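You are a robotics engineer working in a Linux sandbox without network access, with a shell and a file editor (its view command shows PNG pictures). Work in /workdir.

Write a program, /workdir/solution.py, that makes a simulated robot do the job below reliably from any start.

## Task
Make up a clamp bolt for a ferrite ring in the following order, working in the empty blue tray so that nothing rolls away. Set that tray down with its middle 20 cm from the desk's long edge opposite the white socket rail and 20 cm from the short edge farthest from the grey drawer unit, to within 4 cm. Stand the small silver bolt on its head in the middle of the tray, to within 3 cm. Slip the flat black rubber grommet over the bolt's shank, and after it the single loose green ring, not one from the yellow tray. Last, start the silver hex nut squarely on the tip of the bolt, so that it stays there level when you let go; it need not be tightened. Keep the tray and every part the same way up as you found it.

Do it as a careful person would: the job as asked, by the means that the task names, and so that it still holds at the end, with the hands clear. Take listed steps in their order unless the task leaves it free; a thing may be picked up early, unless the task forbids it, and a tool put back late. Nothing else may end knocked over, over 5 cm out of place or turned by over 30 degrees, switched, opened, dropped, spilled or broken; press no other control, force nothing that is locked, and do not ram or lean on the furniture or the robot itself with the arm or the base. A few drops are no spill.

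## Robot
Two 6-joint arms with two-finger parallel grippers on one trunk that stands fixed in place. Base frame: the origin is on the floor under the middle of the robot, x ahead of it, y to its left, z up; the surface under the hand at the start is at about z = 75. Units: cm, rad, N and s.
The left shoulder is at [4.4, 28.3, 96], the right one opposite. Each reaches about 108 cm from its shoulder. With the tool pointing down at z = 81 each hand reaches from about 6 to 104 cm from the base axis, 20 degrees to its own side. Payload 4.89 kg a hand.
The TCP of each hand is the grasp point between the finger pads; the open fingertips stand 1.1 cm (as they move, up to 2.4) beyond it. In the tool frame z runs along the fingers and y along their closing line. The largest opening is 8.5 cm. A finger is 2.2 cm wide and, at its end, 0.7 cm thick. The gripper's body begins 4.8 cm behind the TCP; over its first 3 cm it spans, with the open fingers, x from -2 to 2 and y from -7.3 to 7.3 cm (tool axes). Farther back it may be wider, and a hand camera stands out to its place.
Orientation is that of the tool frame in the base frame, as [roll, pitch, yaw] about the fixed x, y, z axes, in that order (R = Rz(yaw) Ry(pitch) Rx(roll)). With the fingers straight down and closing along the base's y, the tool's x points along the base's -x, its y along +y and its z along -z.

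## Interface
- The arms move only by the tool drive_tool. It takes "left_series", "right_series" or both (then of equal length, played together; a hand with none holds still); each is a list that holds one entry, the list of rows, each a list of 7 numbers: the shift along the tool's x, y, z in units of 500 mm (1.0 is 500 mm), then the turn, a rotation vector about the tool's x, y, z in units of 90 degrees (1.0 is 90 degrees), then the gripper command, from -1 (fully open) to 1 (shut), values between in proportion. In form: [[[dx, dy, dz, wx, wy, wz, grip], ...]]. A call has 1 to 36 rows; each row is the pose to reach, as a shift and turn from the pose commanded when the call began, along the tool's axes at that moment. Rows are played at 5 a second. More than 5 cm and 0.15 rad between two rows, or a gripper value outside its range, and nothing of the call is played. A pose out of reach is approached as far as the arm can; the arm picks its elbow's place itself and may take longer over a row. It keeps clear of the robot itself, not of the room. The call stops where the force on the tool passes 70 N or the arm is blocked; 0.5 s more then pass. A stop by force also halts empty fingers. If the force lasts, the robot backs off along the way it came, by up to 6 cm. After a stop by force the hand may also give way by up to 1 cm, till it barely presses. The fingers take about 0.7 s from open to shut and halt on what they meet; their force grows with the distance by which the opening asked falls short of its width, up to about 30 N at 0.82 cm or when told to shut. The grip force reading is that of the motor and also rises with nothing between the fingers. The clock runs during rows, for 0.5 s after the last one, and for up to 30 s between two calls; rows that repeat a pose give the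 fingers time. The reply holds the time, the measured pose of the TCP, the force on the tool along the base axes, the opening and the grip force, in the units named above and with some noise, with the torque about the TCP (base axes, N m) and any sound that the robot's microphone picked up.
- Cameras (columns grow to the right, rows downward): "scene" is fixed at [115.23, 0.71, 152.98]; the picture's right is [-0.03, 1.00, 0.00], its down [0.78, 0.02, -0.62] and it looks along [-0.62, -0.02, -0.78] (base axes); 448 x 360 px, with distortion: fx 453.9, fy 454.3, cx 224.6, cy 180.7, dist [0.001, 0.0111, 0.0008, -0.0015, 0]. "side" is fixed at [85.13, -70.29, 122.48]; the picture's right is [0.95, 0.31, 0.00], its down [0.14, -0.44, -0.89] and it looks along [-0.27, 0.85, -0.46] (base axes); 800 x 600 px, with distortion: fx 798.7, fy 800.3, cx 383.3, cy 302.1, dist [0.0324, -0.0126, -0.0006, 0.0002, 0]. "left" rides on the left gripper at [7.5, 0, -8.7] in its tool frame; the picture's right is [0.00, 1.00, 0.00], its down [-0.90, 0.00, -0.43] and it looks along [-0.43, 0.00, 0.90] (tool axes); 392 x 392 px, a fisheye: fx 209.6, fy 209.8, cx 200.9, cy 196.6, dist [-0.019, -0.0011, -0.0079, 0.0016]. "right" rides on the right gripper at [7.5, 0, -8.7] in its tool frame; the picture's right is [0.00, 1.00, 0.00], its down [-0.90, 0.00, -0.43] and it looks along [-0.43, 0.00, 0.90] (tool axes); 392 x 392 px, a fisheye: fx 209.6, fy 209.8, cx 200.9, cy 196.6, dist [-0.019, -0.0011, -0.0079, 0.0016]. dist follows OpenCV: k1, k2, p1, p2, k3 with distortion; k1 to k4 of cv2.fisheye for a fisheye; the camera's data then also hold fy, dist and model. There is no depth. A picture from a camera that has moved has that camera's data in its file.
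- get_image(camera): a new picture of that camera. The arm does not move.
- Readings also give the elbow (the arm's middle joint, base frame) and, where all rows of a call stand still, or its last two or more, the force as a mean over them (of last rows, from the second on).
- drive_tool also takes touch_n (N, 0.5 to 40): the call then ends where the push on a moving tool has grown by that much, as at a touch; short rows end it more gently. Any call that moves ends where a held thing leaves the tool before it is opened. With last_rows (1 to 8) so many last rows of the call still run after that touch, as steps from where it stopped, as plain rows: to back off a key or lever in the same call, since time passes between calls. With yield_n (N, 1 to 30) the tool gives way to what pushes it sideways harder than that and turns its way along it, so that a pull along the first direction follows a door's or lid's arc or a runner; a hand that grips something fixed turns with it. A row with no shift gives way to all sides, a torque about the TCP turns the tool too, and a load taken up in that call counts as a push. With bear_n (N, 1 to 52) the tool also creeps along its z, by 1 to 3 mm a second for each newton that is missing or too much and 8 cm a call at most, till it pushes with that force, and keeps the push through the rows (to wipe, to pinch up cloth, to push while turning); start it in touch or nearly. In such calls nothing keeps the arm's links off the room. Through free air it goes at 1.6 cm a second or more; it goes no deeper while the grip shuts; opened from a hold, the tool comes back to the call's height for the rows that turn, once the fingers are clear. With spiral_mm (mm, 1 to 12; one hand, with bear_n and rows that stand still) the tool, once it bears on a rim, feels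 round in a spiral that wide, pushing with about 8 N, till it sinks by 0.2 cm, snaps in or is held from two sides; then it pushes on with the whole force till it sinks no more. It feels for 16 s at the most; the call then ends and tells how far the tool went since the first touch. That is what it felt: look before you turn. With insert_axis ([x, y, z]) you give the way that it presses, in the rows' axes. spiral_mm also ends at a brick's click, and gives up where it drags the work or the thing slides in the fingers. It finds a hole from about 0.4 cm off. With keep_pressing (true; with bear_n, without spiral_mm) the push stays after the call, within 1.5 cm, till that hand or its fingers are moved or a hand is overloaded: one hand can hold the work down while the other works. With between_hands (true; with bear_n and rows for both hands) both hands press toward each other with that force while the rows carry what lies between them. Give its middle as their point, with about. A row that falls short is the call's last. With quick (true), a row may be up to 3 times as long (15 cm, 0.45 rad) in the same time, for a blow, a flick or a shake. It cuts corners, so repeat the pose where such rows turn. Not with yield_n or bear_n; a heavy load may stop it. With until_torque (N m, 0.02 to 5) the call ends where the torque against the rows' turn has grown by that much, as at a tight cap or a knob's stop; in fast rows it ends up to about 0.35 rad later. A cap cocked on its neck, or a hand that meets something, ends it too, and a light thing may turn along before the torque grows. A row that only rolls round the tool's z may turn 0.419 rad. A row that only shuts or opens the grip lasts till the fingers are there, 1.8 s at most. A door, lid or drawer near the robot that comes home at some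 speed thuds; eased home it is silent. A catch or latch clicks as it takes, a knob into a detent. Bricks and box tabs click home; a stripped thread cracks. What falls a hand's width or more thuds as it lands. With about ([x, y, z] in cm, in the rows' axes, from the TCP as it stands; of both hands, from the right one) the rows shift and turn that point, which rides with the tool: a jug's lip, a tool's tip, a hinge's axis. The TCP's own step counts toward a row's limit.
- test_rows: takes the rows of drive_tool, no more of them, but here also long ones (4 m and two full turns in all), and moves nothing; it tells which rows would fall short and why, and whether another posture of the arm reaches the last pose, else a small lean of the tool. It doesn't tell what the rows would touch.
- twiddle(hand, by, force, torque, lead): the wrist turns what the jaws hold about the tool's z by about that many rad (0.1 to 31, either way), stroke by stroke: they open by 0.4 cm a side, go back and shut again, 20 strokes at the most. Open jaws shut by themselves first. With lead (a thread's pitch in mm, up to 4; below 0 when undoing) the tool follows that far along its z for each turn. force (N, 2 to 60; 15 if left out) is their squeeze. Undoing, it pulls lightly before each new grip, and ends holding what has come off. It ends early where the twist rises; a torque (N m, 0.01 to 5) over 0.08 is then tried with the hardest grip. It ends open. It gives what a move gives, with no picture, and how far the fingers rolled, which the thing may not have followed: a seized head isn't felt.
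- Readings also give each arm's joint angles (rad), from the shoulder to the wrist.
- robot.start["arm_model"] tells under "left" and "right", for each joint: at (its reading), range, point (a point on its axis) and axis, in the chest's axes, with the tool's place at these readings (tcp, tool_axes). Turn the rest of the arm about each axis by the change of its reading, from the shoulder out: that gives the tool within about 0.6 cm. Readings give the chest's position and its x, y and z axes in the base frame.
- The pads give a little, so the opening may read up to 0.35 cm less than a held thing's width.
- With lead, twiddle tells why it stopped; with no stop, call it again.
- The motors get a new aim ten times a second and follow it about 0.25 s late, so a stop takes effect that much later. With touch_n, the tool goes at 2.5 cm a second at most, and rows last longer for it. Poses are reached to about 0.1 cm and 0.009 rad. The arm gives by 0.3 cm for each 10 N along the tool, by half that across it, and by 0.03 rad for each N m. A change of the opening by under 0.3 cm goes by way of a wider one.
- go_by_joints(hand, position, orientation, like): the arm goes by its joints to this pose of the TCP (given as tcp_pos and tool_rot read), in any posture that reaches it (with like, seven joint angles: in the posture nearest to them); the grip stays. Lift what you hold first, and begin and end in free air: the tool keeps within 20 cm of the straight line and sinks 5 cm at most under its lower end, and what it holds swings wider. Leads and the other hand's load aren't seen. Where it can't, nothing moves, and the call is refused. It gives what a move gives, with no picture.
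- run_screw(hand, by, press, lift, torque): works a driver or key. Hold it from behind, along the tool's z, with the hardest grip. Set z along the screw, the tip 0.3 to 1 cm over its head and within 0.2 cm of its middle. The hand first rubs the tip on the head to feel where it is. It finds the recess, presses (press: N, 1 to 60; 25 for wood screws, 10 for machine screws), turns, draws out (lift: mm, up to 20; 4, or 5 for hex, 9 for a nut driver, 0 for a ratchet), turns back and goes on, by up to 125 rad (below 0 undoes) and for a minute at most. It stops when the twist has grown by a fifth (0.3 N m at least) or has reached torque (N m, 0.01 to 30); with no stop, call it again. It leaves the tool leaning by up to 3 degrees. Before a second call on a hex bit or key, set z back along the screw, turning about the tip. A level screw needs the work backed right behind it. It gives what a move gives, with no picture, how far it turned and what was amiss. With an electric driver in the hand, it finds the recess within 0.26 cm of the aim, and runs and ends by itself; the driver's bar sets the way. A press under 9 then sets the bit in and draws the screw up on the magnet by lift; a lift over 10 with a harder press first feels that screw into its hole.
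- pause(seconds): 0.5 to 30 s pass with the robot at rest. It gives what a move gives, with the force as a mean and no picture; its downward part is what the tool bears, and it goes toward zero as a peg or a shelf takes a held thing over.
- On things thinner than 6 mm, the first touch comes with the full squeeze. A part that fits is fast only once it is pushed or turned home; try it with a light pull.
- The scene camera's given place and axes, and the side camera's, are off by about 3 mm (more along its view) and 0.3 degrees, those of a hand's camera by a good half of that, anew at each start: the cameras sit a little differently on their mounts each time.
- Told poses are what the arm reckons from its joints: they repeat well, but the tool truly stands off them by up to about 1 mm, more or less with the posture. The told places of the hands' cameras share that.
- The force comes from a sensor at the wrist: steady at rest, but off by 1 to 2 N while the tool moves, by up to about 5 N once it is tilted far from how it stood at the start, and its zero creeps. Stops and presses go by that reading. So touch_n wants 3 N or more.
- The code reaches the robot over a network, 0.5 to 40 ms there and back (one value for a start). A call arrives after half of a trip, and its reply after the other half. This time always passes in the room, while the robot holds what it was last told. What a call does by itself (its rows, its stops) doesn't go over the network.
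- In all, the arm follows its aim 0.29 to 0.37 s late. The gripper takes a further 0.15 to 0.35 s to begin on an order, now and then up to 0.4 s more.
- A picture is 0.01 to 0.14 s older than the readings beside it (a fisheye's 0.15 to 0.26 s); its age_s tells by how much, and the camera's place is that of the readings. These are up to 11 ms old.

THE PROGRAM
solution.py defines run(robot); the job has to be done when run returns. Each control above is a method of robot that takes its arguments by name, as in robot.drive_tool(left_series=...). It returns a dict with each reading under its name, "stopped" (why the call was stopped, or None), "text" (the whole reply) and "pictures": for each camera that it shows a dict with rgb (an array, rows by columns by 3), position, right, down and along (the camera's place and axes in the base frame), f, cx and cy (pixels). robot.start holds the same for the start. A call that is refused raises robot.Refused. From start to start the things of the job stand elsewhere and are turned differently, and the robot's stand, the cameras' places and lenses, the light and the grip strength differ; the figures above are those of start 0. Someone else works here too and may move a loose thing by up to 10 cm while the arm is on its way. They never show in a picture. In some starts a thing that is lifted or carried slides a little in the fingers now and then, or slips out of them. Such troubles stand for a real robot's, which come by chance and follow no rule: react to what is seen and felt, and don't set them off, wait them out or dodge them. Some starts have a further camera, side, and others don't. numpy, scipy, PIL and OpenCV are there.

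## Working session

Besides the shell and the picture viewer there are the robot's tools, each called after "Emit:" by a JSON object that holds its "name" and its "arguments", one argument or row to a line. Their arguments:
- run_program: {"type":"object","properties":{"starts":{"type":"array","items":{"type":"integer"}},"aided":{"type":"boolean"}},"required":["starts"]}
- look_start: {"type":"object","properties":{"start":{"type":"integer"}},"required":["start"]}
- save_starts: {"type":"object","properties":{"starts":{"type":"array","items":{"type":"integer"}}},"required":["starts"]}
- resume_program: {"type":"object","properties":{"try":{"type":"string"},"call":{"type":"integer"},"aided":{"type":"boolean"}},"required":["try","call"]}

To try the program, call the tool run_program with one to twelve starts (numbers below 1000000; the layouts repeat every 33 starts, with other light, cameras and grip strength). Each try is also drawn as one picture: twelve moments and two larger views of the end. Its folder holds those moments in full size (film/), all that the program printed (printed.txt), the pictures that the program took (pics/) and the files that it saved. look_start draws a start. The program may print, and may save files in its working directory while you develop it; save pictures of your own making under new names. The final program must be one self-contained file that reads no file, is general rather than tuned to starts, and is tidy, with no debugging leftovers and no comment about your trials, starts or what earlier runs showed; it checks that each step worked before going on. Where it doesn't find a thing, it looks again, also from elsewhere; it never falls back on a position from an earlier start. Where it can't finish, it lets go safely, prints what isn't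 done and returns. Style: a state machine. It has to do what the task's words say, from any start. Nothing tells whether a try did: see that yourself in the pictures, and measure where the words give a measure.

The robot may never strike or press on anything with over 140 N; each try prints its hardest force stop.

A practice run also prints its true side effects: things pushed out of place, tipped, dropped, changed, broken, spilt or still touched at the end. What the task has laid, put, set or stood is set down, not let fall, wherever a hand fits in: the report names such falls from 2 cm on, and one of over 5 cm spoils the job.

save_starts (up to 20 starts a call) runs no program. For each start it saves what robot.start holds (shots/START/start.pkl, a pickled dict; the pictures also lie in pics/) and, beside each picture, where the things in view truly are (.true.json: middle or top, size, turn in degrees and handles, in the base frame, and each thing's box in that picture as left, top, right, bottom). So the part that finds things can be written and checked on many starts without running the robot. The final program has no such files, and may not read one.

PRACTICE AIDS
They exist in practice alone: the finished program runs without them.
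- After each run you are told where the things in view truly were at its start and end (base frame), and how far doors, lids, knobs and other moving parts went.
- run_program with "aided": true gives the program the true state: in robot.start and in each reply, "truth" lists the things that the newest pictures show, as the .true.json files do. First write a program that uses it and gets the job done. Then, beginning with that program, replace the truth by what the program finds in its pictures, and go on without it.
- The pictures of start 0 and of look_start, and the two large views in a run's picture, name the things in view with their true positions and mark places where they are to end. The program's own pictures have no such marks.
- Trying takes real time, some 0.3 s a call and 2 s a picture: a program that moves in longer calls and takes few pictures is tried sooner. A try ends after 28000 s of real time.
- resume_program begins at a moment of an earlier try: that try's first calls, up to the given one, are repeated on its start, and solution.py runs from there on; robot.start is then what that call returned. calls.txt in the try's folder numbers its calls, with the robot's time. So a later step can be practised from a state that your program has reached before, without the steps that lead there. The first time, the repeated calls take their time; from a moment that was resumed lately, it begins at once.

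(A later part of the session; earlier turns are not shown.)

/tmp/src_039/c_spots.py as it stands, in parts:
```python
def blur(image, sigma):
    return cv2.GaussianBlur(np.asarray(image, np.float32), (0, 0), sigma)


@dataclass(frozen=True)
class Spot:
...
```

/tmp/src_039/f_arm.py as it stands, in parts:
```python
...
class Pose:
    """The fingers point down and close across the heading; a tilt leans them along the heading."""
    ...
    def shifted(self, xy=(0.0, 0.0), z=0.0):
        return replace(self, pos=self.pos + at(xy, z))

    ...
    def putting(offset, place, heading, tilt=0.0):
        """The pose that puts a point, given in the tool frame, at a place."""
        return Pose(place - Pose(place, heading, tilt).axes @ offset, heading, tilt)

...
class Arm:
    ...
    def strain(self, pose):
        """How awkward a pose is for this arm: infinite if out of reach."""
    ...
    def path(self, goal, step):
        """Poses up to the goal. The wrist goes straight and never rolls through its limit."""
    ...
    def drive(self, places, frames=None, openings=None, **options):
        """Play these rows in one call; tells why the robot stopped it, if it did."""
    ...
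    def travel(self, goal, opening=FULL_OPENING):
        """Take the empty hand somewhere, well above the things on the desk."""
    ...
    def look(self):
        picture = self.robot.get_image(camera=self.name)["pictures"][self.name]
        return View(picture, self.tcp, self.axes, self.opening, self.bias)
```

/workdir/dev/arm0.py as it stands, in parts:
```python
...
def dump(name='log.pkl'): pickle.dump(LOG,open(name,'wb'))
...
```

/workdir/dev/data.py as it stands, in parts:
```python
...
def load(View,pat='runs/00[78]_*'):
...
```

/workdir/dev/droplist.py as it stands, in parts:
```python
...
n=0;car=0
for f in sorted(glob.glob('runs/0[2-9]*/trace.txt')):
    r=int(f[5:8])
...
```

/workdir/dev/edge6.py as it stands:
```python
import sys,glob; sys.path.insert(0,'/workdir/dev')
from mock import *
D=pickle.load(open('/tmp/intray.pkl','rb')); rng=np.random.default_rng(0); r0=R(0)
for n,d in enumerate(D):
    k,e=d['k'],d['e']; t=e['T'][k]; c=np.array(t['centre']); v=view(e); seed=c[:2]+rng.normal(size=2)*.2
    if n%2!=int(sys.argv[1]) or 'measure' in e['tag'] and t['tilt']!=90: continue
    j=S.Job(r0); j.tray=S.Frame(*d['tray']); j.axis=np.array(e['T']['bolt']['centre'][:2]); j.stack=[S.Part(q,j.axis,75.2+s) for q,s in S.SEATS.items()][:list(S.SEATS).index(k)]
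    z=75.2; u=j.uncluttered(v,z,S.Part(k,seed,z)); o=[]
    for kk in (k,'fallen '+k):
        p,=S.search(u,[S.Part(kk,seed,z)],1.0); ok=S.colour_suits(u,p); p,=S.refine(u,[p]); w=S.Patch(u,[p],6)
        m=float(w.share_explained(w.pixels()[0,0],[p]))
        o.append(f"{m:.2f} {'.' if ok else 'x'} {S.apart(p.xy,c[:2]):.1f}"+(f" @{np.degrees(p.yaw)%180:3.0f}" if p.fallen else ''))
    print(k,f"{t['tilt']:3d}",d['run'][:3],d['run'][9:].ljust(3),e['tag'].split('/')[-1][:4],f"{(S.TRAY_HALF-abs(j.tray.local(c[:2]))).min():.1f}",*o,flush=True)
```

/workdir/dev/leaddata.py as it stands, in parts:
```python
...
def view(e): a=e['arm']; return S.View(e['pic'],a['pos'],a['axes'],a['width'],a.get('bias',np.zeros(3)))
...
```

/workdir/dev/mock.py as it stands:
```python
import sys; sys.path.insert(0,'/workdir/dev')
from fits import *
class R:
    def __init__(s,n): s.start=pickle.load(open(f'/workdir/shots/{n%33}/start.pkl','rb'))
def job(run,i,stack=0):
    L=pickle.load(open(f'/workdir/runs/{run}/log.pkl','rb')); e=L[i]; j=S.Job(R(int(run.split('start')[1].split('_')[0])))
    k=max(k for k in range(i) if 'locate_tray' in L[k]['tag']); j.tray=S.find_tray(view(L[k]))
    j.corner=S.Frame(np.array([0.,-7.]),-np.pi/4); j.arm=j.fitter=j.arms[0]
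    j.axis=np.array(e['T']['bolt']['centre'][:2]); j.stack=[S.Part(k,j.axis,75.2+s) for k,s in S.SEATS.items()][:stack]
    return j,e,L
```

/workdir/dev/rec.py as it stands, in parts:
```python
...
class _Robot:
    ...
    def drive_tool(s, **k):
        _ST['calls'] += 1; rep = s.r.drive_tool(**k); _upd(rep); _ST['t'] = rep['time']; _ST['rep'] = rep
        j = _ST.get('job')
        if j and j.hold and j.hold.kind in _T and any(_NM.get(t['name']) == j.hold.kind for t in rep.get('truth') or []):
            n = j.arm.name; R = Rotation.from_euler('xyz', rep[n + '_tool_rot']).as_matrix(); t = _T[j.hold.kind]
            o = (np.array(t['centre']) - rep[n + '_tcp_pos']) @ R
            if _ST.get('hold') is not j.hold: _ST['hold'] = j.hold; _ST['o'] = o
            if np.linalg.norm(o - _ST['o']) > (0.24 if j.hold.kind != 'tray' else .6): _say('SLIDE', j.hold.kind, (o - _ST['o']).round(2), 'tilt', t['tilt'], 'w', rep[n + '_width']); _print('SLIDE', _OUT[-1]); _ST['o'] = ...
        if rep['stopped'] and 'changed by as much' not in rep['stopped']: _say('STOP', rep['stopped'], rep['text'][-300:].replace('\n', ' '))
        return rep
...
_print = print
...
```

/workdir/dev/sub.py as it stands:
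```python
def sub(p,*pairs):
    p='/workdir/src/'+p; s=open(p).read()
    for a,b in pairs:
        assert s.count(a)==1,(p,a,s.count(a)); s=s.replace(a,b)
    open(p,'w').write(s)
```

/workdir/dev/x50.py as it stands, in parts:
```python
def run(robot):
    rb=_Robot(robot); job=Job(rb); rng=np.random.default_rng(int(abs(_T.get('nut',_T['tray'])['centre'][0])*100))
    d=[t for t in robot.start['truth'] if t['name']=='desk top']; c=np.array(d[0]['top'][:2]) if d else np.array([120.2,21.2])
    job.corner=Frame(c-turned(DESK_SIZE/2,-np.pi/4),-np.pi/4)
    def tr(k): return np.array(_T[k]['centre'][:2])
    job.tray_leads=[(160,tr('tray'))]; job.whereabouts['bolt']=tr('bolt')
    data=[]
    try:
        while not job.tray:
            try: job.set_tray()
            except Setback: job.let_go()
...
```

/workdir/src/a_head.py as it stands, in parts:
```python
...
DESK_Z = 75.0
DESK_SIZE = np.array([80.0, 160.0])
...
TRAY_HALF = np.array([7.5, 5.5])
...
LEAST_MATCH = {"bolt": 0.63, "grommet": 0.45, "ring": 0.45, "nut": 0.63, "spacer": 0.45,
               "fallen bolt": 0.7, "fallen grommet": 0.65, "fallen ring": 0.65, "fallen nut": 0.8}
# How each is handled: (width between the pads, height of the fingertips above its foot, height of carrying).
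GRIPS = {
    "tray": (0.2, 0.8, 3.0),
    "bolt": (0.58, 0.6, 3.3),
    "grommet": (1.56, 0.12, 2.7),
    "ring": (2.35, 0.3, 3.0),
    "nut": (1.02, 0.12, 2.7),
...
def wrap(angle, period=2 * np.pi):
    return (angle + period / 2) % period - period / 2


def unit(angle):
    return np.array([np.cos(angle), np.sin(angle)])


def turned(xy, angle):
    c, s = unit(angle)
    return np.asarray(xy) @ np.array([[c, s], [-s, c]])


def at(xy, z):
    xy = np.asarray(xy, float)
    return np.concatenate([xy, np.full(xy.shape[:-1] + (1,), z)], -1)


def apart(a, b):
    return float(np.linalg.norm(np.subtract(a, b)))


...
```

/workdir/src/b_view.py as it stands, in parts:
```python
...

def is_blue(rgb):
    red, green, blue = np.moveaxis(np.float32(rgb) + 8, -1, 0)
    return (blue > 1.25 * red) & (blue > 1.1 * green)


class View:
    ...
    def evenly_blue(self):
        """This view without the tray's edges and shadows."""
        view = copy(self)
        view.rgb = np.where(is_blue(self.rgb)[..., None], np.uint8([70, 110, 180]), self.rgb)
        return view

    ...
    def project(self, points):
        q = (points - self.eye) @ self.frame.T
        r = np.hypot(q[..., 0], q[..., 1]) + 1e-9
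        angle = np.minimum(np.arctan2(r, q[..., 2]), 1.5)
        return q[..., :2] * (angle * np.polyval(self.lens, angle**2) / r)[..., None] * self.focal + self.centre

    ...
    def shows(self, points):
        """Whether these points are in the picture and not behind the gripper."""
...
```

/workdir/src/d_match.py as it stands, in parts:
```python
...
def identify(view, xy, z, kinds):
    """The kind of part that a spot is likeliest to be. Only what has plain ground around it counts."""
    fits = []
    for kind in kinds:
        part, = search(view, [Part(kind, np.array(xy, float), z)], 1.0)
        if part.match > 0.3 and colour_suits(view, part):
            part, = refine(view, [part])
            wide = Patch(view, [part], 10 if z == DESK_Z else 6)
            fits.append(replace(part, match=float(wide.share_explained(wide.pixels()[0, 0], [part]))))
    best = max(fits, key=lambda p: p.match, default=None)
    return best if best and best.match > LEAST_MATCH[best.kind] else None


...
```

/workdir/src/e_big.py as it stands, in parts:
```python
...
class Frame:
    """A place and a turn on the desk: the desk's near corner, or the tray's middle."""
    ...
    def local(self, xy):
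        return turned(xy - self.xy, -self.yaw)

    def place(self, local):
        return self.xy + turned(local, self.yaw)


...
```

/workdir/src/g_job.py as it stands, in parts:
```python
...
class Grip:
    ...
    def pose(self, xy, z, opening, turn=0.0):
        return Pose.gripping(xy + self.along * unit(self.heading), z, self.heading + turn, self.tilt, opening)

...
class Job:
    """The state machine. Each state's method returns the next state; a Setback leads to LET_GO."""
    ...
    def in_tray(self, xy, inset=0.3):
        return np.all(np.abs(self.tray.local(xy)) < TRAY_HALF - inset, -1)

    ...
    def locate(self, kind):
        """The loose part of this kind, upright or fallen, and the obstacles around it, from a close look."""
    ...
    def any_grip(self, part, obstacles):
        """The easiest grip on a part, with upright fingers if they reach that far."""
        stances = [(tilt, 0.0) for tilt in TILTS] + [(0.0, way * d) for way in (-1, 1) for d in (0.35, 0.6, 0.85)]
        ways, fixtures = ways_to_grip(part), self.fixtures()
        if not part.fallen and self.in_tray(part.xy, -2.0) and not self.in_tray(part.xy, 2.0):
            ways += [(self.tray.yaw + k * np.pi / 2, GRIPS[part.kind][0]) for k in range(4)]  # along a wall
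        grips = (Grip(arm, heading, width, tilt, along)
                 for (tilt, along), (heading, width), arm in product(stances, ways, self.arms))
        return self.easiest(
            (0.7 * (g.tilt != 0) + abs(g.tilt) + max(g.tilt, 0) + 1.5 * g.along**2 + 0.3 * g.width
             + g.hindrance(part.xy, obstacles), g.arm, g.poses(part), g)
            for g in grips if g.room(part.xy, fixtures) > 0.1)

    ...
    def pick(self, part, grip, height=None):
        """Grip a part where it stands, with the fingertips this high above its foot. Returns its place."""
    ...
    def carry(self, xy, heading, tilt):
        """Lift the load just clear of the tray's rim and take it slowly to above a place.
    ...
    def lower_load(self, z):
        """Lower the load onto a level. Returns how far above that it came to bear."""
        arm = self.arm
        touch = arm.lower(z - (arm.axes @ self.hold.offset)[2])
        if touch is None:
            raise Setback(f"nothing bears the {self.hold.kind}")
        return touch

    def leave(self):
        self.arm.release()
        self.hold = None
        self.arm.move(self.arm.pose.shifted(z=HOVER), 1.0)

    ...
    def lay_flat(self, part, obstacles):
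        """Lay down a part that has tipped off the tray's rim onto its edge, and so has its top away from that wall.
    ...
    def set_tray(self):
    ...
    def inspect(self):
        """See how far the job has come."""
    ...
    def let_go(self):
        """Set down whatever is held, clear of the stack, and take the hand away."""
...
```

View /tmp/v.png

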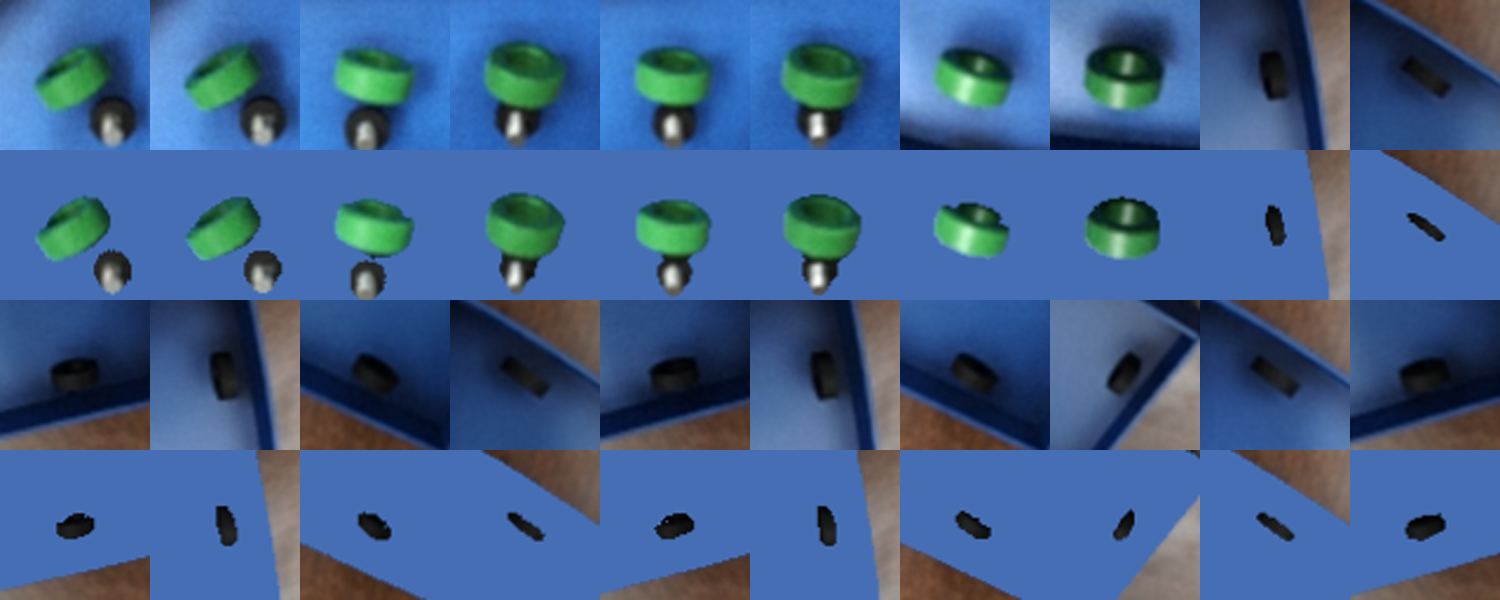

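```bash
cd /workdir; python - <<'EOF'
import sys; sys.path.insert(0,'dev')
from sub import sub
sub('b_view.py',('''        view.rgb = np.where(is_blue(self.rgb)[..., None], np.uint8([70, 110, 180]), self.rgb)
''','''        share = np.clip(2 * blur(is_blue(self.rgb), 0.8) - 1, 0, 1)[..., None]
        view.rgb = np.uint8(share * [70, 110, 180] + (1 - share) * self.rgb)
'''),('''def is_blue(rgb):''','''def blur(image, sigma):
    return cv2.GaussianBlur(np.asarray(image, np.float32), (0, 0), sigma)


def is_blue(rgb):'''))
sub('c_spots.py',('''def blur(image, sigma):
    return cv2.GaussianBlur(np.asarray(image, np.float32), (0, 0), sigma)


''',''))
EOF
./build.sh dev; export OMP_NUM_THREADS=1 OPENBLAS_NUM_THREADS=1; time (python dev/edge6.py 0 > /tmp/e0.txt & python dev/edge6.py 1 > /tmp/e1.txt; wait); sort /tmp/e0.txt /tmp/e1.txt | awk '$1!="nut" && ($2==90 || $7-$10<0.15)'
cat > dev/x60.py <<'EOF'
# releases while crossing the rim; on-edge parts are laid flat by the program's own means
def run(robot):
    rb=_Robot(robot); job=Job(rb); rng=np.random.default_rng(int(abs(_T.get('nut',_T['tray'])['centre'][0])*100)+_SEED)
    d=[t for t in robot.start['truth'] if t['name']=='desk top']; c=np.array(d[0]['top'][:2]) if d else np.array([120.2,21.2])
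    job.corner=Frame(c-turned(DESK_SIZE/2,-np.pi/4),-np.pi/4)
    def tr(k): return np.array(_T[k]['centre'][:2])
    def say(k): return f"{job.tray.local(tr(k)).round(1)} z{_T[k]['centre'][2]} T{_T[k]['tilt']}"
    job.tray_leads=[(160,tr('tray'))]
    try:
        while not job.tray:
            try: job.set_tray()
            except Setback: job.let_go()
            job.inspect()
        for k in _KINDS:
            fails=0; n=0
            while n<_N and fails<3:
                try:
                    job.whereabouts[k]=tr(k); job.mishaps=[tr(k)]; job.leads=lambda kind,least:[tr(kind)+rng.normal(size=2)*.2]*2 if least>.5 else []; job.scan=lambda *a:0
                    part,obs=job.locate(k)
                    if part.fallen:
                        job.lay_flat(part,obs); job.arm.look(); _print('      laid flat',say(k)); continue
                    if 45<_T[k]['tilt']<135: _print('      TAKEN FOR FLAT')
                    job.pick(part,job.any_grip(part,obs)); arm=job.arm; before=_T[k]['tilt']
                    for _ in range(999):
                        side=unit(rng.integers(4)*np.pi/2).round(); wall=side*TRAY_HALF+side[::-1]*rng.uniform(-2,2); h=rng.uniform(0,6.28)
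                        ps=[Pose.putting(job.hold.offset,at(job.tray.place(wall+s*side),DESK_Z+GRIPS[k][2]),h,0.) for s in (4.8,-4.8)]
                        if all(arm.strain(p)<9 for p in ps) and all(apart(ps[0].pos[:2],tr(q))>4 for q in _T if q not in (k,'tray')): break
                    job.carry(job.tray.place(wall+4.8*side),h,0.)
                    lead=rng.uniform(0,1.2); s=[4.8-lead-1.2*i for i in range(8)]
                    places=[ps[0].pos+(ps[1].pos-ps[0].pos)*(4.8-x)/9.6 for x in s]; was=arm.asked; arm.load=None
                    arm.drive(places,openings=[was if x>_AT else arm.opening+1.2 for x in s]); job.hold=None
                    arm.travel(arm.pose.shifted(z=7)); arm.look(); n+=1; fails=0
                    q=job.tray.local(tr(k)); _print(k,f"T{before}->",say(k),'past wall',round(float((wall-q)@side),1),'h',round(np.degrees(wrap(h-job.tray.yaw-np.arctan2(*-side[::-1])))))
                except Setback as x:
                    _print('      ',x,say(k)); fails+=1; job.let_go(); job.arm.look()
            if fails<3:
                try:
                    part,obs=job.locate(k)
                    if part.fallen: job.lay_flat(part,obs); job.arm.look(); _print('      laid flat',say(k)); part,obs=job.locate(k)
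                    job.pick(part,job.any_grip(part,obs)); job.carry(job.corner.place([6+4*_KINDS.index(k),5]),0.,0.); job.lower_load(DESK_Z); job.leave()
                except Setback as x: _print('      ',x); job.let_go()
    except Setback as x: _print('end',x)
    except Exception: _print(_tb.format_exc()[-900:])
    finally: _pk.dump(_LOG, open('log.pkl', 'wb')); open('trace.txt', 'w').write('\n'.join(_OUT) + '\n')
_SEED=0; _N=7; _KINDS=['grommet','nut','ring']; _AT=1.8
EOF
./build.sh dev dev/x60.py
```

```text
1544 solution.py
grommet   0 029 0   look 1.1 0.63 . 0.1 0.56 x 0.1 @ 80
grommet  90 032 222 look 1.0 0.26 x 0.7 0.87 . 0.1 @118
grommet  90 032 222 look 1.0 0.34 x 0.6 0.86 . 0.2 @140
grommet  90 032 222 look 1.0 0.55 x 0.5 0.92 . 0.2 @124
grommet  90 032 222 look 1.0 0.55 x 0.5 0.93 . 0.2 @124
grommet  90 032 222 look 1.0 0.56 x 0.4 0.89 . 0.2 @108
grommet  90 032 222 look 1.2 0.31 x 0.6 0.87 . 0.1 @120
grommet  90 032 222 look 1.2 0.31 x 0.7 0.87 . 0.1 @119
grommet  90 032 222 look 1.2 0.36 . 0.5 0.87 . 0.1 @137
grommet  90 032 222 look 1.2 0.55 . 0.3 0.93 . 0.2 @136
grommet  90 032 222 look 1.2 0.55 x 0.4 0.95 . 0.2 @115
grommet  90 032 222 look 1.2 0.55 x 0.6 0.90 x 0.4 @118
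grommet  90 032 222 look 1.2 0.57 x 0.5 0.93 . 0.2 @123
grommet 180 029 0   look 1.1 0.56 . 0.1 0.61 x 0.3 @149
grommet 180 029 0   look 1.1 0.58 . 0.2 0.60 x 0.2 @147
grommet 180 029 0   look 1.1 0.61 . 0.1 0.52 x 1.0 @147
ring  90 031 6   look 3.6 0.64 x 1.1 0.74 . 0.1 @168
ring  90 031 6   look 3.6 0.64 x 1.1 0.80 . 0.1 @168
ring  90 031 6   look 3.6 0.68 . 0.2 0.81 . 0.0 @167
ring  90 031 6   look 3.6 0.76 . 0.2 0.91 . 0.1 @171
ring  90 031 6   look 3.7 0.60 . 0.1 0.77 . 0.2 @101
ring  90 031 6   meas 3.6 0.64 . 0.2 0.61 . 0.5 @136
ring  90 031 6   meas 3.6 0.70 . 0.2 0.70 . 0.9 @164
ring  90 031 6   meas 3.7 0.57 . 0.4 0.66 . 0.1 @ 99
1589 solution.py
real	0m37.763s
user	0m54.548s
sys	0m1.306s
```

Emit:
{"name": "run_program", "arguments": {
  "starts": [0],
  "aided": true
}}

```text
start 0: the program ran to its end; ended at 1005 s after 419 calls; force stops 0; side effects: ferrite ring tipped; nut tipped; picture: runs/041_start0/film.png
truly, at the start (base frame, cm): blue board tray middle [76.2, 15.3, 76.1], turned -121.0 degrees; desk top top [120.2, 21.2, 75.0], turned -135.0 degrees; M6 bolt middle [85.6, 3.4, 76.0], turned 61.0 degrees; blue board tray top [76.2, 15.3, 75.2], turned -121.0 degrees; rubber grommet middle [68.4, 4.8, 75.2], turned -36.0 degrees; green ferrite ring middle [82.4, -0.3, 75.5], turned -39.0 degrees; M6 nut middle [84.6, -18.5, 75.2], turned 61.0 degrees; green plug middle [83.6, -35.4, 75.3], turned -98.0 degrees; brass spacer middle [84.8, -8.6, 75.5], turned -135.0 degrees; transformer wire middle [85.6, -39.5, 75.3]; transformer wire middle [85.9, -39.5, 75.3]; driver dust cap middle [88.3, -37.3, 75.8], turned -43.0 degrees; gate transformer board middle [83.8, -44.4, 76.4], turned 40.0 degrees; driver board middle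 [90.8, -35.0, 76.0], turned 47.0 degrees; power bridge board middle [95.4, -40.6, 77.8], turned 45.0 degrees
truly, at the end (base frame, cm): blue board tray middle [64.0, -7.1, 76.1], turned 169.0 degrees; M6 bolt middle [85.6, 3.4, 76.0], turned 61.0 degrees; blue board tray top [64.0, -7.1, 75.2], turned 169.0 degrees; rubber grommet middle [71.8, -8.8, 75.8], turned -101.0 degrees; green ferrite ring middle [49.1, -13.5, 75.5], turned -119.0 degrees; M6 nut middle [73.4, -9.3, 75.2], turned -117.0 degrees; brass spacer middle [84.8, -8.6, 75.5], turned -135.0 degrees; green plug middle [83.6, -35.4, 75.3], turned -98.0 degrees
 -2.0 h -91
SLIDE [51 136s] SLIDE grommet [ 6.36 -0.89  2.72] tilt 0 w 2.75
grommet T2-> [-9.2 -0.1] z75.2 T0 past wall -1.7 h -7
SLIDE [68 177s] SLIDE grommet [0.03 5.27 2.67] tilt 0 w 2.81
grommet T1-> [-1.4 -7.2] z75.2 T0 past wall -1.7 h 89
SLIDE [85 218s] SLIDE grommet [-3.69 -3.87  2.76] tilt 0 w 2.81
grommet T0-> [ 0.2 -6.8] z75.2 T0 past wall -1.3 h -133
SLIDE [102 263s] SLIDE grommet [-3.4  -4.71  2.75] tilt 0 w 2.81
grommet T1-> [-0.7  7.4] z75.2 T0 past wall -1.9 h -126
SLIDE [119 304s] SLIDE grommet [ 4.58 -1.39  2.22] tilt 74 w 2.75
grommet T0-> [-8.1 -0.4] z75.8 T74 past wall -0.6 h -14
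       no hand can get at it [-8.1 -0.4] z75.8 T74
       no hand can get at it [-8.1 -0.4] z75.8 T74
       the grommet is nowhere to be seen [-8.1 -0.4] z75.8 T74
SLIDE [157 390s] SLIDE nut [6.8  0.65 2.67] tilt 180 w 2.24
nut T0-> [-1.3  8.5] z75.2 T180 past wall -3.0 h 6
SLIDE [174 430s] SLIDE nut [4.93 1.48 2.8 ] tilt 180 w 2.24
nut T179-> [8.2 1.7] z75.2 T180 past wall -0.7 h 15
       the fingers closed on 0.36 cm, not on the nut [7.8 1.7] z75.2 T180
       the nut is nowhere to be seen [7.8 1.7] z75.2 T180
SLIDE [212 504s] SLIDE nut [6.99 0.88 2.72] tilt 180 w 2.31
nut T180-> [10.2 -1.8] z75.2 T180 past wall -2.7 h 7
SLIDE [229 546s] SLIDE nut [1.26 6.34 2.82] tilt 180 w 2.24
nut T180-> [ 9.1 -0.9] z75.2 T180 past wall -1.6 h 79
SLIDE [246 589s] SLIDE nut [2.63 5.62 2.76] tilt 180 w 2.31
nut T180-> [-10.    0.3] z75.2 T180 past wall -2.5 h 62
       the fingers did not get down beside the nut [-10.    0.3] z75.2 T180
       the fingers did not get down beside the nut [-10.    0.3] z75.2 T180
       the nut is nowhere to be seen [-10.    0.3] z75.2 T180
SLIDE [298 713s] SLIDE ring [7.72 3.02 3.03] tilt 180 w 3.55
ring T0-> [ 1.4 -9.8] z75.5 T180 past wall -4.3 h 21
SLIDE [315 753s] SLIDE ring [-4.25 -4.72  3.03] tilt 180 w 3.67
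ring T180-> [-0.6 -7.7] z75.5 T180 past wall -2.2 h -135
SLIDE [332 799s] SLIDE ring [ 6.16 -0.84  3.04] tilt 180 w 3.55
ring T180-> [ 9.1 -1.1] z75.5 T180 past wall -1.6 h -7
SLIDE [349 836s] SLIDE ring [6.75 3.75 3.01] tilt 0 w 3.52
ring T180-> [-0.1 -9.1] z75.5 T0 past wall -3.6 h 29
SLIDE [366 877s] SLIDE ring [2.98 4.64 3.07] tilt 0 w 3.55
ring T0-> [ 9.1 -0.6] z75.5 T0 past wall -1.6 h 52
SLIDE [383 917s] SLIDE ring [-5.83 -2.47  2.9 ] tilt 180 w 3.55
ring T0-> [ 0.7 -8.3] z75.5 T180 past wall -2.8 h -157
SLIDE [400 957s] SLIDE ring [ 1.84 -4.87  2.98] tilt 180 w 3.55
ring T180-> [-1.1  6.7] z75.5 T180 past wall -1.2 h -69
```

```bash
cd /workdir; head -12 runs/041_start0/printed.txt; awk -F'[[ ]' '($2>=119 && $2<=140) || ($2>=174 && $2<=200) || ($2>=246 && $2<=282)' runs/041_start0/trace.txt | cut -c1-190
```

```text
SLIDE [33 92s] SLIDE grommet [-0.23 -6.45  2.83] tilt 0 w 2.75
grommet T2-> [-0.5  7.5] z75.2 T0 past wall -2.0 h -91
SLIDE [51 136s] SLIDE grommet [ 6.36 -0.89  2.72] tilt 0 w 2.75
grommet T2-> [-9.2 -0.1] z75.2 T0 past wall -1.7 h -7
SLIDE [68 177s] SLIDE grommet [0.03 5.27 2.67] tilt 0 w 2.81
grommet T1-> [-1.4 -7.2] z75.2 T0 past wall -1.7 h 89
SLIDE [85 218s] SLIDE grommet [-3.69 -3.87  2.76] tilt 0 w 2.81
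grommet T0-> [ 0.2 -6.8] z75.2 T0 past wall -1.3 h -133
SLIDE [102 263s] SLIDE grommet [-3.4  -4.71  2.75] tilt 0 w 2.81
grommet T1-> [-0.7  7.4] z75.2 T0 past wall -1.9 h -126
SLIDE [119 304s] SLIDE grommet [ 4.58 -1.39  2.22] tilt 74 w 2.75
grommet T0-> [-8.1 -0.4] z75.8 T74 past wall -0.6 h -14
[119 304s] SLIDE grommet [ 4.58 -1.39  2.22] tilt 74 w 2.75
[124 309s]   #22 locate/look_closely/look_at spacer(72.12,-8.63) m0.76
[127 321s]   #23 locate/look_closely/look_at fallen grommet(71.78,-8.47) m0.83
[127 321s] locate ('grommet',) fallen grommet [71.78 -8.47] m0.69
[129 326s] let_go () -> INSPECT b(85.6,3.4,76.0) g(71.6,-8.3,75.8,T74) n(84.6,-18.5,75.2) r(82.4,-0.3,75.5) t(63.8,-7.1,76.1)
[132 328s]   #25 locate/look_closely/look_at fallen grommet(71.79,-8.49) m0.79
[132 328s] locate ('grommet',) fallen grommet [71.79 -8.49] m0.70
[134 332s] let_go () -> INSPECT b(85.6,3.4,76.0) g(71.6,-8.3,75.8,T74) n(84.6,-18.5,75.2) r(82.4,-0.3,75.5) t(63.8,-7.1,76.1)
[138 345s]   #27 locate/look_closely/look_at spacer(72.14,-8.65) m0.76
[140 347s]   #28 locate/look_closely/look_at spacer(72.14,-8.63) m0.79
[174 430s] SLIDE nut [4.93 1.48 2.8 ] tilt 180 w 2.24
[179 436s]   #36 locate/look_closely/look_at bolt(55.04,-7.54) m0.91
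[179 436s]   #36 locate/look_closely/look_at nut(55.04,-7.56) m0.92
[179 436s]   #36 locate/look_closely/look_at fallen nut(54.83,-7.50) m0.90
[179 436s] locate ('nut',) nut [55.04 -7.56] m0.91
[182 440s]   #37 pick/measure nut(54.89,-7.43) m0.94
[184 449s] lower right 0.01 at [54.06 -7.26 77.43] F[0.0, 0.5, 0.8] h-0.19 t-0.00
[187 456s] STOP stopped in row 19 (right hand): the held thing left the tool; the commanded pose is now the measured one _elbow: [26.71, -32.6, 131.91] right joints allow a turn about the to
[187 456s] close False w0.36 gf0.0
[189 461s] let_go () -> INSPECT b(85.6,3.4,76.0) g(71.9,-8.3,75.8,T90) n(55.6,-7.4,75.2,T180) r(82.4,-0.3,75.5) t(63.9,-7.1,76.1)
[193 465s]   #39 locate/look_closely/look_at nut(55.39,-7.77) m0.59
[193 465s]   #39 locate/look_closely/look_at fallen nut(55.50,-9.49) m0.48
[195 467s]   #40 locate/look_closely/look_at nut(55.41,-7.78) m0.57
[195 467s]   #40 locate/look_closely/look_at fallen nut(55.51,-9.43) m0.47
[197 472s] let_go () -> INSPECT b(85.6,3.4,76.0) g(71.9,-8.3,75.8,T90) n(55.6,-7.4,75.2,T180) r(82.4,-0.3,75.5) t(63.9,-7.1,76.1)
[200 474s]   #42 locate/look_closely/look_at bolt(55.40,-7.61) m0.92
[200 474s]   #42 locate/look_closely/look_at nut(55.41,-7.58) m0.95
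[200 474s]   #42 locate/look_closely/look_at fallen nut(55.22,-7.64) m0.94
[200 474s] locate ('nut',) nut [55.41 -7.58] m0.92
[246 589s] SLIDE nut [2.63 5.62 2.76] tilt 180 w 2.31
[252 604s]   #51 locate/look_closely/look_at spacer(72.27,-7.95) m0.73
[252 604s]   #51 locate/look_closely/look_at bolt(73.53,-9.19) m0.81
[252 604s]   #51 locate/look_closely/look_at nut(73.48,-9.18) m0.90
[252 604s]   #51 locate/look_closely/look_at fallen nut(73.42,-9.08) m0.80
[252 604s] locate ('nut',) nut [73.48 -9.18] m0.78
[256 617s]   #52 pick/measure nut(73.15,-9.47) m0.92
[259 624s] lower right 1.53 at [73.17 -9.47 78.95] F[-0.3, -0.4, 1.5] h0.05 t-0.00
[261 628s] let_go () -> INSPECT b(85.6,3.4,76.0) g(71.8,-8.6,75.8,T90) n(73.4,-9.3,75.2,T180) r(82.4,-0.3,75.5) t(63.9,-7.1,76.1)
[266 640s]   #54 locate/look_closely/look_at spacer(72.16,-8.17) m0.77
[266 640s]   #54 locate/look_closely/look_at nut(73.50,-9.16) m0.91
[266 640s]   #54 locate/look_closely/look_at fallen nut(72.99,-9.23) m0.90
[266 640s] locate ('nut',) nut [73.5  -9.16] m0.78
[270 652s]   #55 pick/measure nut(73.13,-9.47) m0.89
[273 660s] lower right 1.18 at [73.15 -9.42 78.6 ] F[0.2, 0.6, 0.4] h0.05 t0.00
[275 664s] let_go () -> INSPECT b(85.6,3.4,76.0) g(71.8,-8.8,75.8,T90) n(73.4,-9.3,75.2,T180) r(82.4,-0.3,75.5) t(63.9,-7.1,76.1)
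[279 669s]   #57 locate/look_closely/look_at spacer(71.94,-8.66) m0.61
[279 669s]   #57 locate/look_closely/look_at fallen nut(73.43,-9.20) m0.87
[281 672s]   #58 locate/look_closely/look_at spacer(72.12,-8.65) m0.63
[281 672s]   #58 locate/look_closely/look_at bolt(71.98,-9.12) m0.77
[281 672s]   #58 locate/look_closely/look_at fallen nut(73.04,-9.30) m0.82
```

```bash
cd /workdir; grep -H "SLIDE" runs/0{26,32,33,34,37,38}_*/trace.txt | grep -v PRINT | sed 's/runs.//; s/.trace.txt//' | cut -c1-110; for r in 032_start222 034_start383 038_start512; do echo $r; grep -B4 -A3 "left the tool" runs/$r/trace.txt | cut -c1-260 | tail -9; done; cat runs/039_start665/printed.txt
```

```text
032_start214:[48 108s] SLIDE tray [-4.37  4.52  3.  ] tilt 0 w 0.0
032_start216:[93 217s] SLIDE bolt [-2.94  4.32  3.26] tilt 0 w 0.0
032_start222:[37 95s] SLIDE tray [-0.02  0.05  1.36] tilt 3 w 0.2
032_start222:[62 161s] SLIDE bolt [-0.67 -5.3   3.05] tilt 0 w 0.0
032_start222:[106 279s] SLIDE grommet [-3.96  3.02  1.82] tilt 90 w 1.0
033_start225:[217 555s] SLIDE grommet [-2.86  0.43  2.39] tilt 0 w 0.99
033_start229:[39 95s] SLIDE tray [-5.    2.9   2.83] tilt 0 w 0.0
034_start383:[176 498s] SLIDE ring [-0.02  0.05  0.37] tilt 0 w 2.4
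034_start383:[214 595s] SLIDE nut [ 2.68 -4.26  2.42] tilt 90 w 0.33
037_start314:[65 202s] SLIDE bolt [-0.14  0.11 -0.19] tilt 1 w 0.56
037_start450:[38 104s] SLIDE tray [0.26 0.02 0.61] tilt 1 w 0.21
037_start472:[259 670s] SLIDE ring [-0.03  0.04 -0.32] tilt 0 w 2.39
037_start472:[263 687s] SLIDE ring [ 0.11 -0.04 -0.35] tilt 0 w 2.32
037_start472:[265 698s] SLIDE ring [-0.15  0.02  0.37] tilt 0 w 3.31
038_start512:[279 755s] SLIDE nut [-0.04 -0.26  0.47] tilt 34 w 0.32
032_start222
--
[101 263s] lower left 0.05 at [86.57 17.86 77.43] F[-0.3, -0.3, 1.0] h-0.00 t0.00
[104 271s] close True w1.56 gf35.1
[104 271s] pick grommet left h0.00 t0.00 al0.0 turns1 -> [86.59 17.93] b(67.2,-3.3,76.2) g(86.6,17.9,75.3,T2) n(78.2,-13.3,75.2) r(69.8,20.0,75.5) t(66.9,-3.1,76.1)
[106 279s] SLIDE grommet [-3.96  3.02  1.82] tilt 90 w 1.0
[106 279s] STOP stopped in row 25 (left hand): the held thing left the tool; the commanded pose is now the measured one w: [0.12, -37.07, 137.79] left joints allow a turn about the tool's z of: [3.491, -2.443] chest position: [-0.01, 0.01, 96.0] chest axes: [[
[106 279s] PRINT ADD_GROMMET: the load slipped out of the fingers
[108 283s] let_go () -> INSPECT b(67.2,-3.3,76.2) g(70.9,2.2,76.1,T90) n(78.2,-13.3,75.2) r(69.8,20.0,75.5) t(66.9,-3.1,76.1)
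[116 304s]   #29 inspect/find_stack/opposite_views bolt(67.08,-3.31) m0.84
034_start383
[209 576s] lower right -0.11 at [ 88.96 -29.92  77.31] F[0.0, 0.0, 0.7] h-1.43 t0.01
[212 585s] close True w1.0 gf12.6
[212 585s] pick nut right h4.85 t0.00 al0.0 turns1 -> [ 88.81 -29.89] b(63.4,-6.6,76.2) g(63.3,-6.6,75.9) n(88.8,-29.9,75.3,T1) r(63.4,-6.6,76.6) t(63.2,-6.5,76.1)
[214 595s] SLIDE nut [ 2.68 -4.26  2.42] tilt 90 w 0.33
[214 595s] STOP stopped in row 35 (right hand): the held thing left the tool; the commanded pose is now the measured one lbow: [27.82, -32.59, 131.29] right joints allow a turn about the tool's z of: [2.967, -2.967] chest position: [-0.0, -0.01, 96.01] chest a
[214 595s] PRINT START_NUT: the load slipped out of the fingers
[216 600s] let_go () -> INSPECT b(63.4,-6.6,76.2) g(63.3,-6.6,75.9) n(57.9,-11.4,75.7,T90) r(63.4,-6.6,76.6) t(63.2,-6.5,76.1)
[223 615s]   nut gain -0.36 [-0.66 -1.04]
038_start512
[273 733s] close True w1.0 gf26.1
[277 746s] close True w1.0 gf25.1
[277 746s] pick nut right h3.93 t0.00 al0.0 turns3 -> [ 75.4  -35.04] b(71.3,-7.6,76.2) g(71.3,-7.5,75.9) n(75.4,-35.0,75.3,T1) r(71.4,-7.6,76.6) t(71.1,-7.8,76.1)
[279 755s] SLIDE nut [-0.04 -0.26  0.47] tilt 34 w 0.32
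[279 755s] STOP stopped in row 27 (right hand): the held thing left the tool; the commanded pose is now the measured one t_elbow: [34.41, -32.4, 126.12] right joints allow a turn about the tool's z of: [3.142, -2.793] chest position: [0.0, 0.01, 96.02] chest a
[279 755s] PRINT START_NUT: the load slipped out of the fingers
[281 759s] let_go () -> INSPECT b(71.3,-7.6,76.2) g(71.3,-7.5,75.9) n(71.4,-7.8,77.5,T34) r(71.4,-7.6,76.6) t(71.1,-7.8,76.1)
[288 777s]   nut gain 0.81 [ 0.16 -0.4 ]
ADD_GROMMET: the grommet is no longer where it was
ADD_GROMMET: the load slipped out of the fingers
ADD_RING: the load slipped out of the fingers
```

```bash
cd /workdir; python - <<'EOF'
import sys; sys.path.insert(0,'dev')
from sub import sub
sub('d_match.py',('best = max(fits, key=lambda p: p.match, default=None)','best = max(fits, key=lambda p: p.match - 0.04 * p.fallen, default=None)'))
sub('g_job.py',('''        if not part.fallen and self.in_tray(part.xy, -2.0) and not self.in_tray(part.xy, 2.0):
            ways += [(self.tray.yaw + k * np.pi / 2, GRIPS[part.kind][0]) for k in range(4)]  # along a wall
''','''        if self.in_tray(part.xy, -2.0) and not self.in_tray(part.xy, 2.0):  # the fingers may have to follow a wall
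            square = self.tray.yaw + np.arange(4) * np.pi / 2
            ways += {(s, width) for s, (heading, width) in product(square, ways) if abs(wrap(s - heading)) < 0.55}
'''))
sub('a_head.py',('"fallen grommet": 0.65, "fallen ring": 0.65','"fallen grommet": 0.65, "fallen ring": 0.65'))
EOF
sed -i "s/_SEED=0; _N=7; _KINDS=.*/_SEED=1; _N=7; _KINDS=['nut','grommet','ring']; _AT=0.4/" dev/x60.py
sed -i "s/; _print('SLIDE', _OUT\[-1\])//; s/j.hold.kind in _T and any(_NM.get(t\['name'\]) == j.hold.kind/j.hold.name in _T and any(_NM.get(t['name']) == j.hold.name/; s/t = _T\[j.hold.kind\]/t = _T[j.hold.name]/" dev/rec.py; ./build.sh dev dev/x60.py
```

```text
1590 solution.py
```

Emit:
{"name": "run_program", "arguments": {
  "starts": [1,6,8],
  "aided": true
}}

```text
start 1: the program ran to its end; ended at 565 s after 241 calls; force stops 0; side effects: ferrite ring tipped; nut tipped; picture: runs/042_start1/film.png
truly, at the start (base frame, cm): blue board tray middle [64.5, 6.8, 76.1], turned -112.0 degrees; M6 bolt middle [75.9, -14.3, 76.0], turned -100.0 degrees; blue board tray top [64.5, 6.8, 75.2], turned -112.0 degrees; rubber grommet middle [82.6, 0.1, 75.2], turned -77.0 degrees; green ferrite ring middle [84.7, -12.6, 75.5], turned 86.0 degrees; M6 nut middle [52.2, -19.4, 75.2], turned 152.0 degrees; gate transformer board middle [83.8, -44.4, 76.4], turned 40.0 degrees; transformer wire middle [85.6, -39.5, 75.3]; driver board middle [90.8, -35.0, 76.0], turned 47.0 degrees; red pulse box middle [89.5, -49.2, 76.1], turned 45.0 degrees; overcurrent sense lead middle [89.9, -52.6, 75.5]; feedback sense lead middle [89.8, -53.0, 75.5]; power bridge board middle [95.4, -40.6, 77.8], turned 45.0 degrees
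truly, at the end (base frame, cm): blue board tray middle [63.6, -7.1, 76.1], turned 178.0 degrees; M6 bolt middle [75.9, -14.3, 76.0], turned -100.0 degrees; blue board tray top [63.6, -7.1, 75.2], turned 178.0 degrees; rubber grommet middle [54.3, -6.7, 75.2], turned -140.0 degrees; green ferrite ring middle [72.2, -8.6, 76.2], turned -52.0 degrees; M6 nut middle [69.2, -4.3, 75.7], turned 113.0 degrees; brass spacer middle [88.4, -4.9, 75.5], turned -135.0 degrees; supply lead plug middle [98.0, 3.1, 75.3], turned -135.0 degrees; green plug middle [83.6, -35.4, 75.3], turned -98.0 degrees; red supply lead middle [110.3, -2.0, 75.2]; black supply lead middle [110.3, -1.0, 75.2]
truly, parts that move: bench supply voltage knob turns from 0 (shut) to 270 (open) degrees: 0 at the start, 0 to 0 on the way, 0 at the end; bench supply current limit knob turns from 0 (shut) to 270 (open) degrees: 135 at the start, 135 to 135 on the way, 135 at the end; pulse rate knob turns from 0 (shut) to 270 (open) degrees: 0 at the start, 0 to 0 on the way, 0 at the end
nut T0-> [8.1 0.9] z75.2 T0 past wall -0.6 h -57
nut T1-> [-7.6 -0.5] z77.5 T0 past wall -0.1 h -31
       the nut is no longer where it was [-7.6 -0.5] z77.5 T0
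       the nut is no longer where it was [-7.6 -0.5] z77.5 T0
       the nut is no longer where it was [-7.6 -0.5] z77.5 T0
grommet T0-> [ 8.1 -0. ] z75.8 T90 past wall -0.6 h 54
       the grommet is nowhere to be seen [ 8.1 -0. ] z75.8 T90
       the grommet is nowhere to be seen [ 8.1 -0. ] z75.8 T90
       the grommet is nowhere to be seen [ 8.1 -0. ] z75.8 T90
ring T0-> [1.1 7.8] z75.5 T180 past wall -2.3 h -92
ring T180-> [-1.1 -9.7] z75.5 T0 past wall -4.2 h -160
ring T0-> [ 9.7 -0.9] z75.9 T19 past wall -2.2 h 23
ring T20-> [-12.5   0. ] z75.5 T180 past wall -5.0 h -107
ring T180-> [-7.5  0.9] z77.7 T180 past wall -0.0 h -56
       the ring is no longer where it was [-7.5  0.9] z77.7 T180
       the fingers closed on 1.80 cm, not on the ring [-8.8  1.3] z76.2 T90
       no hand can get at it [-8.8  1.3] z76.2 T90

start 6: the program ran to its end; ended at 560 s after 251 calls; force stops 0; side effects: ferrite ring tipped; nut tipped; picture: runs/042_start6/film.png
truly, at the start (base frame, cm): blue board tray middle [82.7, 27.3, 76.1], turned -107.0 degrees; desk top top [123.7, 24.8, 75.0], turned -135.0 degrees; M6 bolt middle [89.4, -15.5, 76.0], turned 82.0 degrees; blue board tray top [82.7, 27.3, 75.2], turned -107.0 degrees; rubber grommet middle [92.7, 11.1, 75.2], turned -79.0 degrees; green ferrite ring middle [88.7, -24.2, 75.5], turned -84.0 degrees; M6 nut middle [95.4, -17.4, 75.2], turned 47.0 degrees; green plug middle [87.1, -31.9, 75.3], turned -98.0 degrees; gate transformer board middle [87.4, -40.8, 76.4], turned 40.0 degrees; blue plug middle [86.8, -45.3, 76.0], turned -131.0 degrees; transformer wire middle [89.1, -36.0, 75.3]; transformer wire middle [89.4, -35.9, 75.3]; driver dust cap middle [91.8, -33.8, 75.8], turned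 -43.0 degrees; pulse rate knob middle [90.0, -46.3, 76.2], turned to 0.0 degrees (shut 0.0, open 270.0); driver board middle [94.4, -31.5, 76.0], turned 47.0 degrees; pulse width knob middle [91.1, -47.5, 76.2], turned to 0.0 degrees (shut 0.0, open 270.0)
truly, at the end (base frame, cm): blue board tray middle [67.2, -3.5, 76.1], turned -177.0 degrees; desk top top [123.7, 24.8, 75.0], turned -135.0 degrees; M6 bolt middle [89.4, -15.5, 76.0], turned 82.0 degrees; blue board tray top [67.2, -3.5, 75.2], turned -177.0 degrees; rubber grommet middle [66.8, -9.5, 75.8], turned -173.0 degrees; green ferrite ring middle [59.2, -4.5, 76.2], turned 93.0 degrees; M6 nut middle [68.3, -7.1, 75.7], turned 112.0 degrees; brass spacer middle [96.9, -2.2, 75.5], turned -135.0 degrees; green plug middle [87.1, -31.9, 75.3], turned -98.0 degrees
truly, parts that move: pulse rate knob turns from 0 (shut) to 270 (open) degrees: 0 at the start, 0 to 0 on the way, 0 at the end; pulse width knob turns from 0 (shut) to 270 (open) degrees: 0 at the start, 0 to 0 on the way, 0 at the end; bench supply voltage knob turns from 0 (shut) to 270 (open) degrees: 0 at the start, 0 to 0 on the way, 0 at the end; bench supply current limit knob turns from 0 (shut) to 270 (open) degrees: 135 at the start, 135 to 135 on the way, 135 at the end; bench supply power button slides from 0 (shut) to 2 (open) mm: -0 at the start, -0 to -0 on the way, -0 at the end
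nut T0-> [ 0.9 -3.8] z75.7 T90 past wall 1.7 h -63
       no hand can get at it [ 0.9 -3.8] z75.7 T90
       the fallen nut is no longer where it was [ 0.9 -3.8] z75.7 T90
       no hand can get at it [ 0.9 -3.8] z75.7 T90
grommet T0-> [-9.3 -1.1] z75.2 T180 past wall -1.8 h 54
grommet T178-> [ 0.6 -7.6] z75.2 T0 past wall -2.1 h 135
grommet T0-> [-0.9 -5.7] z77.5 T0 past wall -0.2 h -110
       the grommet is nowhere to be seen [-0.9 -5.7] z77.5 T0
       the fingers did not get down beside the grommet [-0.9 -5.7] z77.5 T0
       the grommet is nowhere to be seen [-0.9 -5.7] z77.5 T0
ring T0-> [-0.3 -7.2] z76.2 T90 past wall -1.7 h 9
       the fingers closed on 2.53 cm, not on the fallen ring [-0.4 -7.2] z76.2 T90
       the ring is nowhere to be seen [-0.4 -7.2] z76.2 T90
      TAKEN FOR FLAT
ring T90-> [-4.6 -8.3] z75.5 T180 past wall -2.8 h -81
ring T180-> [2.6 3.8] z75.7 T180 past wall 1.7 h -134
ring T180-> [-7.9 -0.8] z76.2 T90 past wall -0.4 h -119
       the ring is nowhere to be seen [-7.9 -0.8] z76.2 T90
       the ring is nowhere to be seen [-7.9 -0.8] z76.2 T90
       the fallen ring is no longer where it was [-7.9 -0.8] z76.2 T90

start 8: the program ran to its end; ended at 434 s after 183 calls; force stops 0; side effects: ferrite ring tipped; nut tipped; picture: runs/042_start8/film.png
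truly, at the start (base frame, cm): blue board tray middle [71.4, 14.3, 76.1], turned -158.0 degrees; desk top top [116.7, 17.7, 75.0], turned -135.0 degrees; M6 bolt middle [98.4, 14.2, 76.0], turned -89.0 degrees; blue board tray top [71.4, 14.3, 75.2], turned -158.0 degrees; rubber grommet middle [94.0, 4.7, 75.2], turned -32.0 degrees; green ferrite ring middle [66.8, -21.6, 75.5], turned 4.0 degrees; M6 nut middle [88.4, -8.2, 75.2], turned -145.0 degrees; green plug middle [80.0, -38.9, 75.3], turned -98.0 degrees; transformer wire middle [82.1, -43.1, 75.3]; transformer wire middle [82.3, -43.0, 75.3]; driver dust cap middle [84.7, -40.8, 75.8], turned -43.0 degrees; gate transformer board middle [80.3, -47.9, 76.4], turned 40.0 degrees; driver board middle [87.3, -38.5, 76.0], turned 47.0 degrees; brass spacer middle [89.5, -3.8, 75.5], turned -135.0 degrees; supply lead plug middle [94.4, -0.4, 75.3], turned -135.0 degrees; blue plug middle [79.7, -52.4, 76.0], turned -131.0 degrees
truly, at the end (base frame, cm): blue board tray middle [60.5, -10.6, 76.1], turned -177.0 degrees; M6 bolt middle [98.4, 14.2, 76.0], turned -89.0 degrees; blue board tray top [60.5, -10.6, 75.2], turned -177.0 degrees; rubber grommet middle [61.0, -16.4, 75.8], turned 1.0 degrees; green ferrite ring middle [52.0, -11.3, 76.2], turned -97.0 degrees; M6 nut middle [60.7, -4.3, 75.5], turned -134.0 degrees; brass spacer middle [89.5, -3.8, 75.5], turned -135.0 degrees; green plug middle [80.0, -38.9, 75.3], turned -98.0 degrees
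truly, parts that move: pulse rate knob turns from 0 (shut) to 270 (open) degrees: 0 at the start, 0 to 0 on the way, 0 at the end; bench supply voltage knob turns from 0 (shut) to 270 (open) degrees: 0 at the start, 0 to 0 on the way, 0 at the end; bench supply current limit knob turns from 0 (shut) to 270 (open) degrees: 135 at the start, 135 to 135 on the way, 135 at the end; bench supply power button slides from 0 (shut) to 2 (open) mm: -0 at the start, -0 to -0 on the way, -0 at the end
nut T0-> [-0.1  8.9] z75.5 T90 past wall -3.4 h 167
      laid flat [ 3.7 -1. ] z75.5 T0
nut T0-> [0.9 6.3] z75.5 T90 past wall -0.8 h -115
       the nut is nowhere to be seen [0.9 6.3] z75.5 T90
       the nut is nowhere to be seen [0.9 6.3] z75.5 T90
       the nut is nowhere to be seen [0.9 6.3] z75.5 T90
grommet T1-> [ 0.5 -5.4] z77.5 T0 past wall 0.1 h 100
       the grommet is no longer where it was [ 0.5 -5.4] z77.5 T0
       the grommet is nowhere to be seen [ 0.5 -5.4] z77.5 T0
       the fingers closed on 0.99 cm, not on the grommet [ 0.5 -5.8] z75.8 T90
ring T0-> [-8.2 -0.2] z76.2 T90 past wall -0.7 h -115
       the ring is nowhere to be seen [-8.2 -0.2] z76.2 T90
       the ring is nowhere to be seen [-8.2 -0.2] z76.2 T90
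       the fallen ring is no longer where it was [-8.2 -0.2] z76.2 T90
```

```bash
cd /workdir; export OMP_NUM_THREADS=1 OPENBLAS_NUM_THREADS=1; cat > /tmp/e8.py <<'EOF'
import sys,glob; sys.path.insert(0,'/workdir/dev')
from mock import *
import cv2
ims=[]
for run in ('041_start0','042_start1','042_start6','042_start8'):
    L=pickle.load(open(f'/workdir/runs/{run}/log.pkl','rb')); seen={}
    for i,e in enumerate(L):
        if not ('look_closely' in e['tag'] or 'measure' in e['tag']): continue
        v=view(e)
        for k in ('grommet','ring','nut'):
            t=e['T'].get(k)
            if not t or not (45<t['tilt']<135 or t['centre'][2]>77): continue
            c=np.array(t['centre'])
            if not v.shows(c[None])[0] or not any(f[0]['kind'].endswith(k) for f in e['fits']) and 'measure' in e['tag']: continue
            if np.linalg.norm(v.project(c)-[200,200])>90: continue
            key=(k,round(c[0]),round(c[1])); seen[key]=seen.get(key,0)+1
            if seen[key]>3: continue
            im=cv2.resize(cv2.getRectSubPix(v.rgb,(64,64),tuple(v.project(c).tolist())),(160,160),interpolation=cv2.INTER_CUBIC)
            cv2.putText(im,f"{run[-1]}:{i} {k[0]} {e['tag'].split('/')[-1][:4]}",(2,12),0,.45,(255,255,0),1); ims.append(im)
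while len(ims)%9: ims.append(ims[0]*0)
cv2.imwrite('/tmp/v.png',np.vstack([np.hstack(ims[i:i+9]) for i in range(0,len(ims),9)])[...,::-1])
EOF
python /tmp/e8.py
```

```text
(no output)
```

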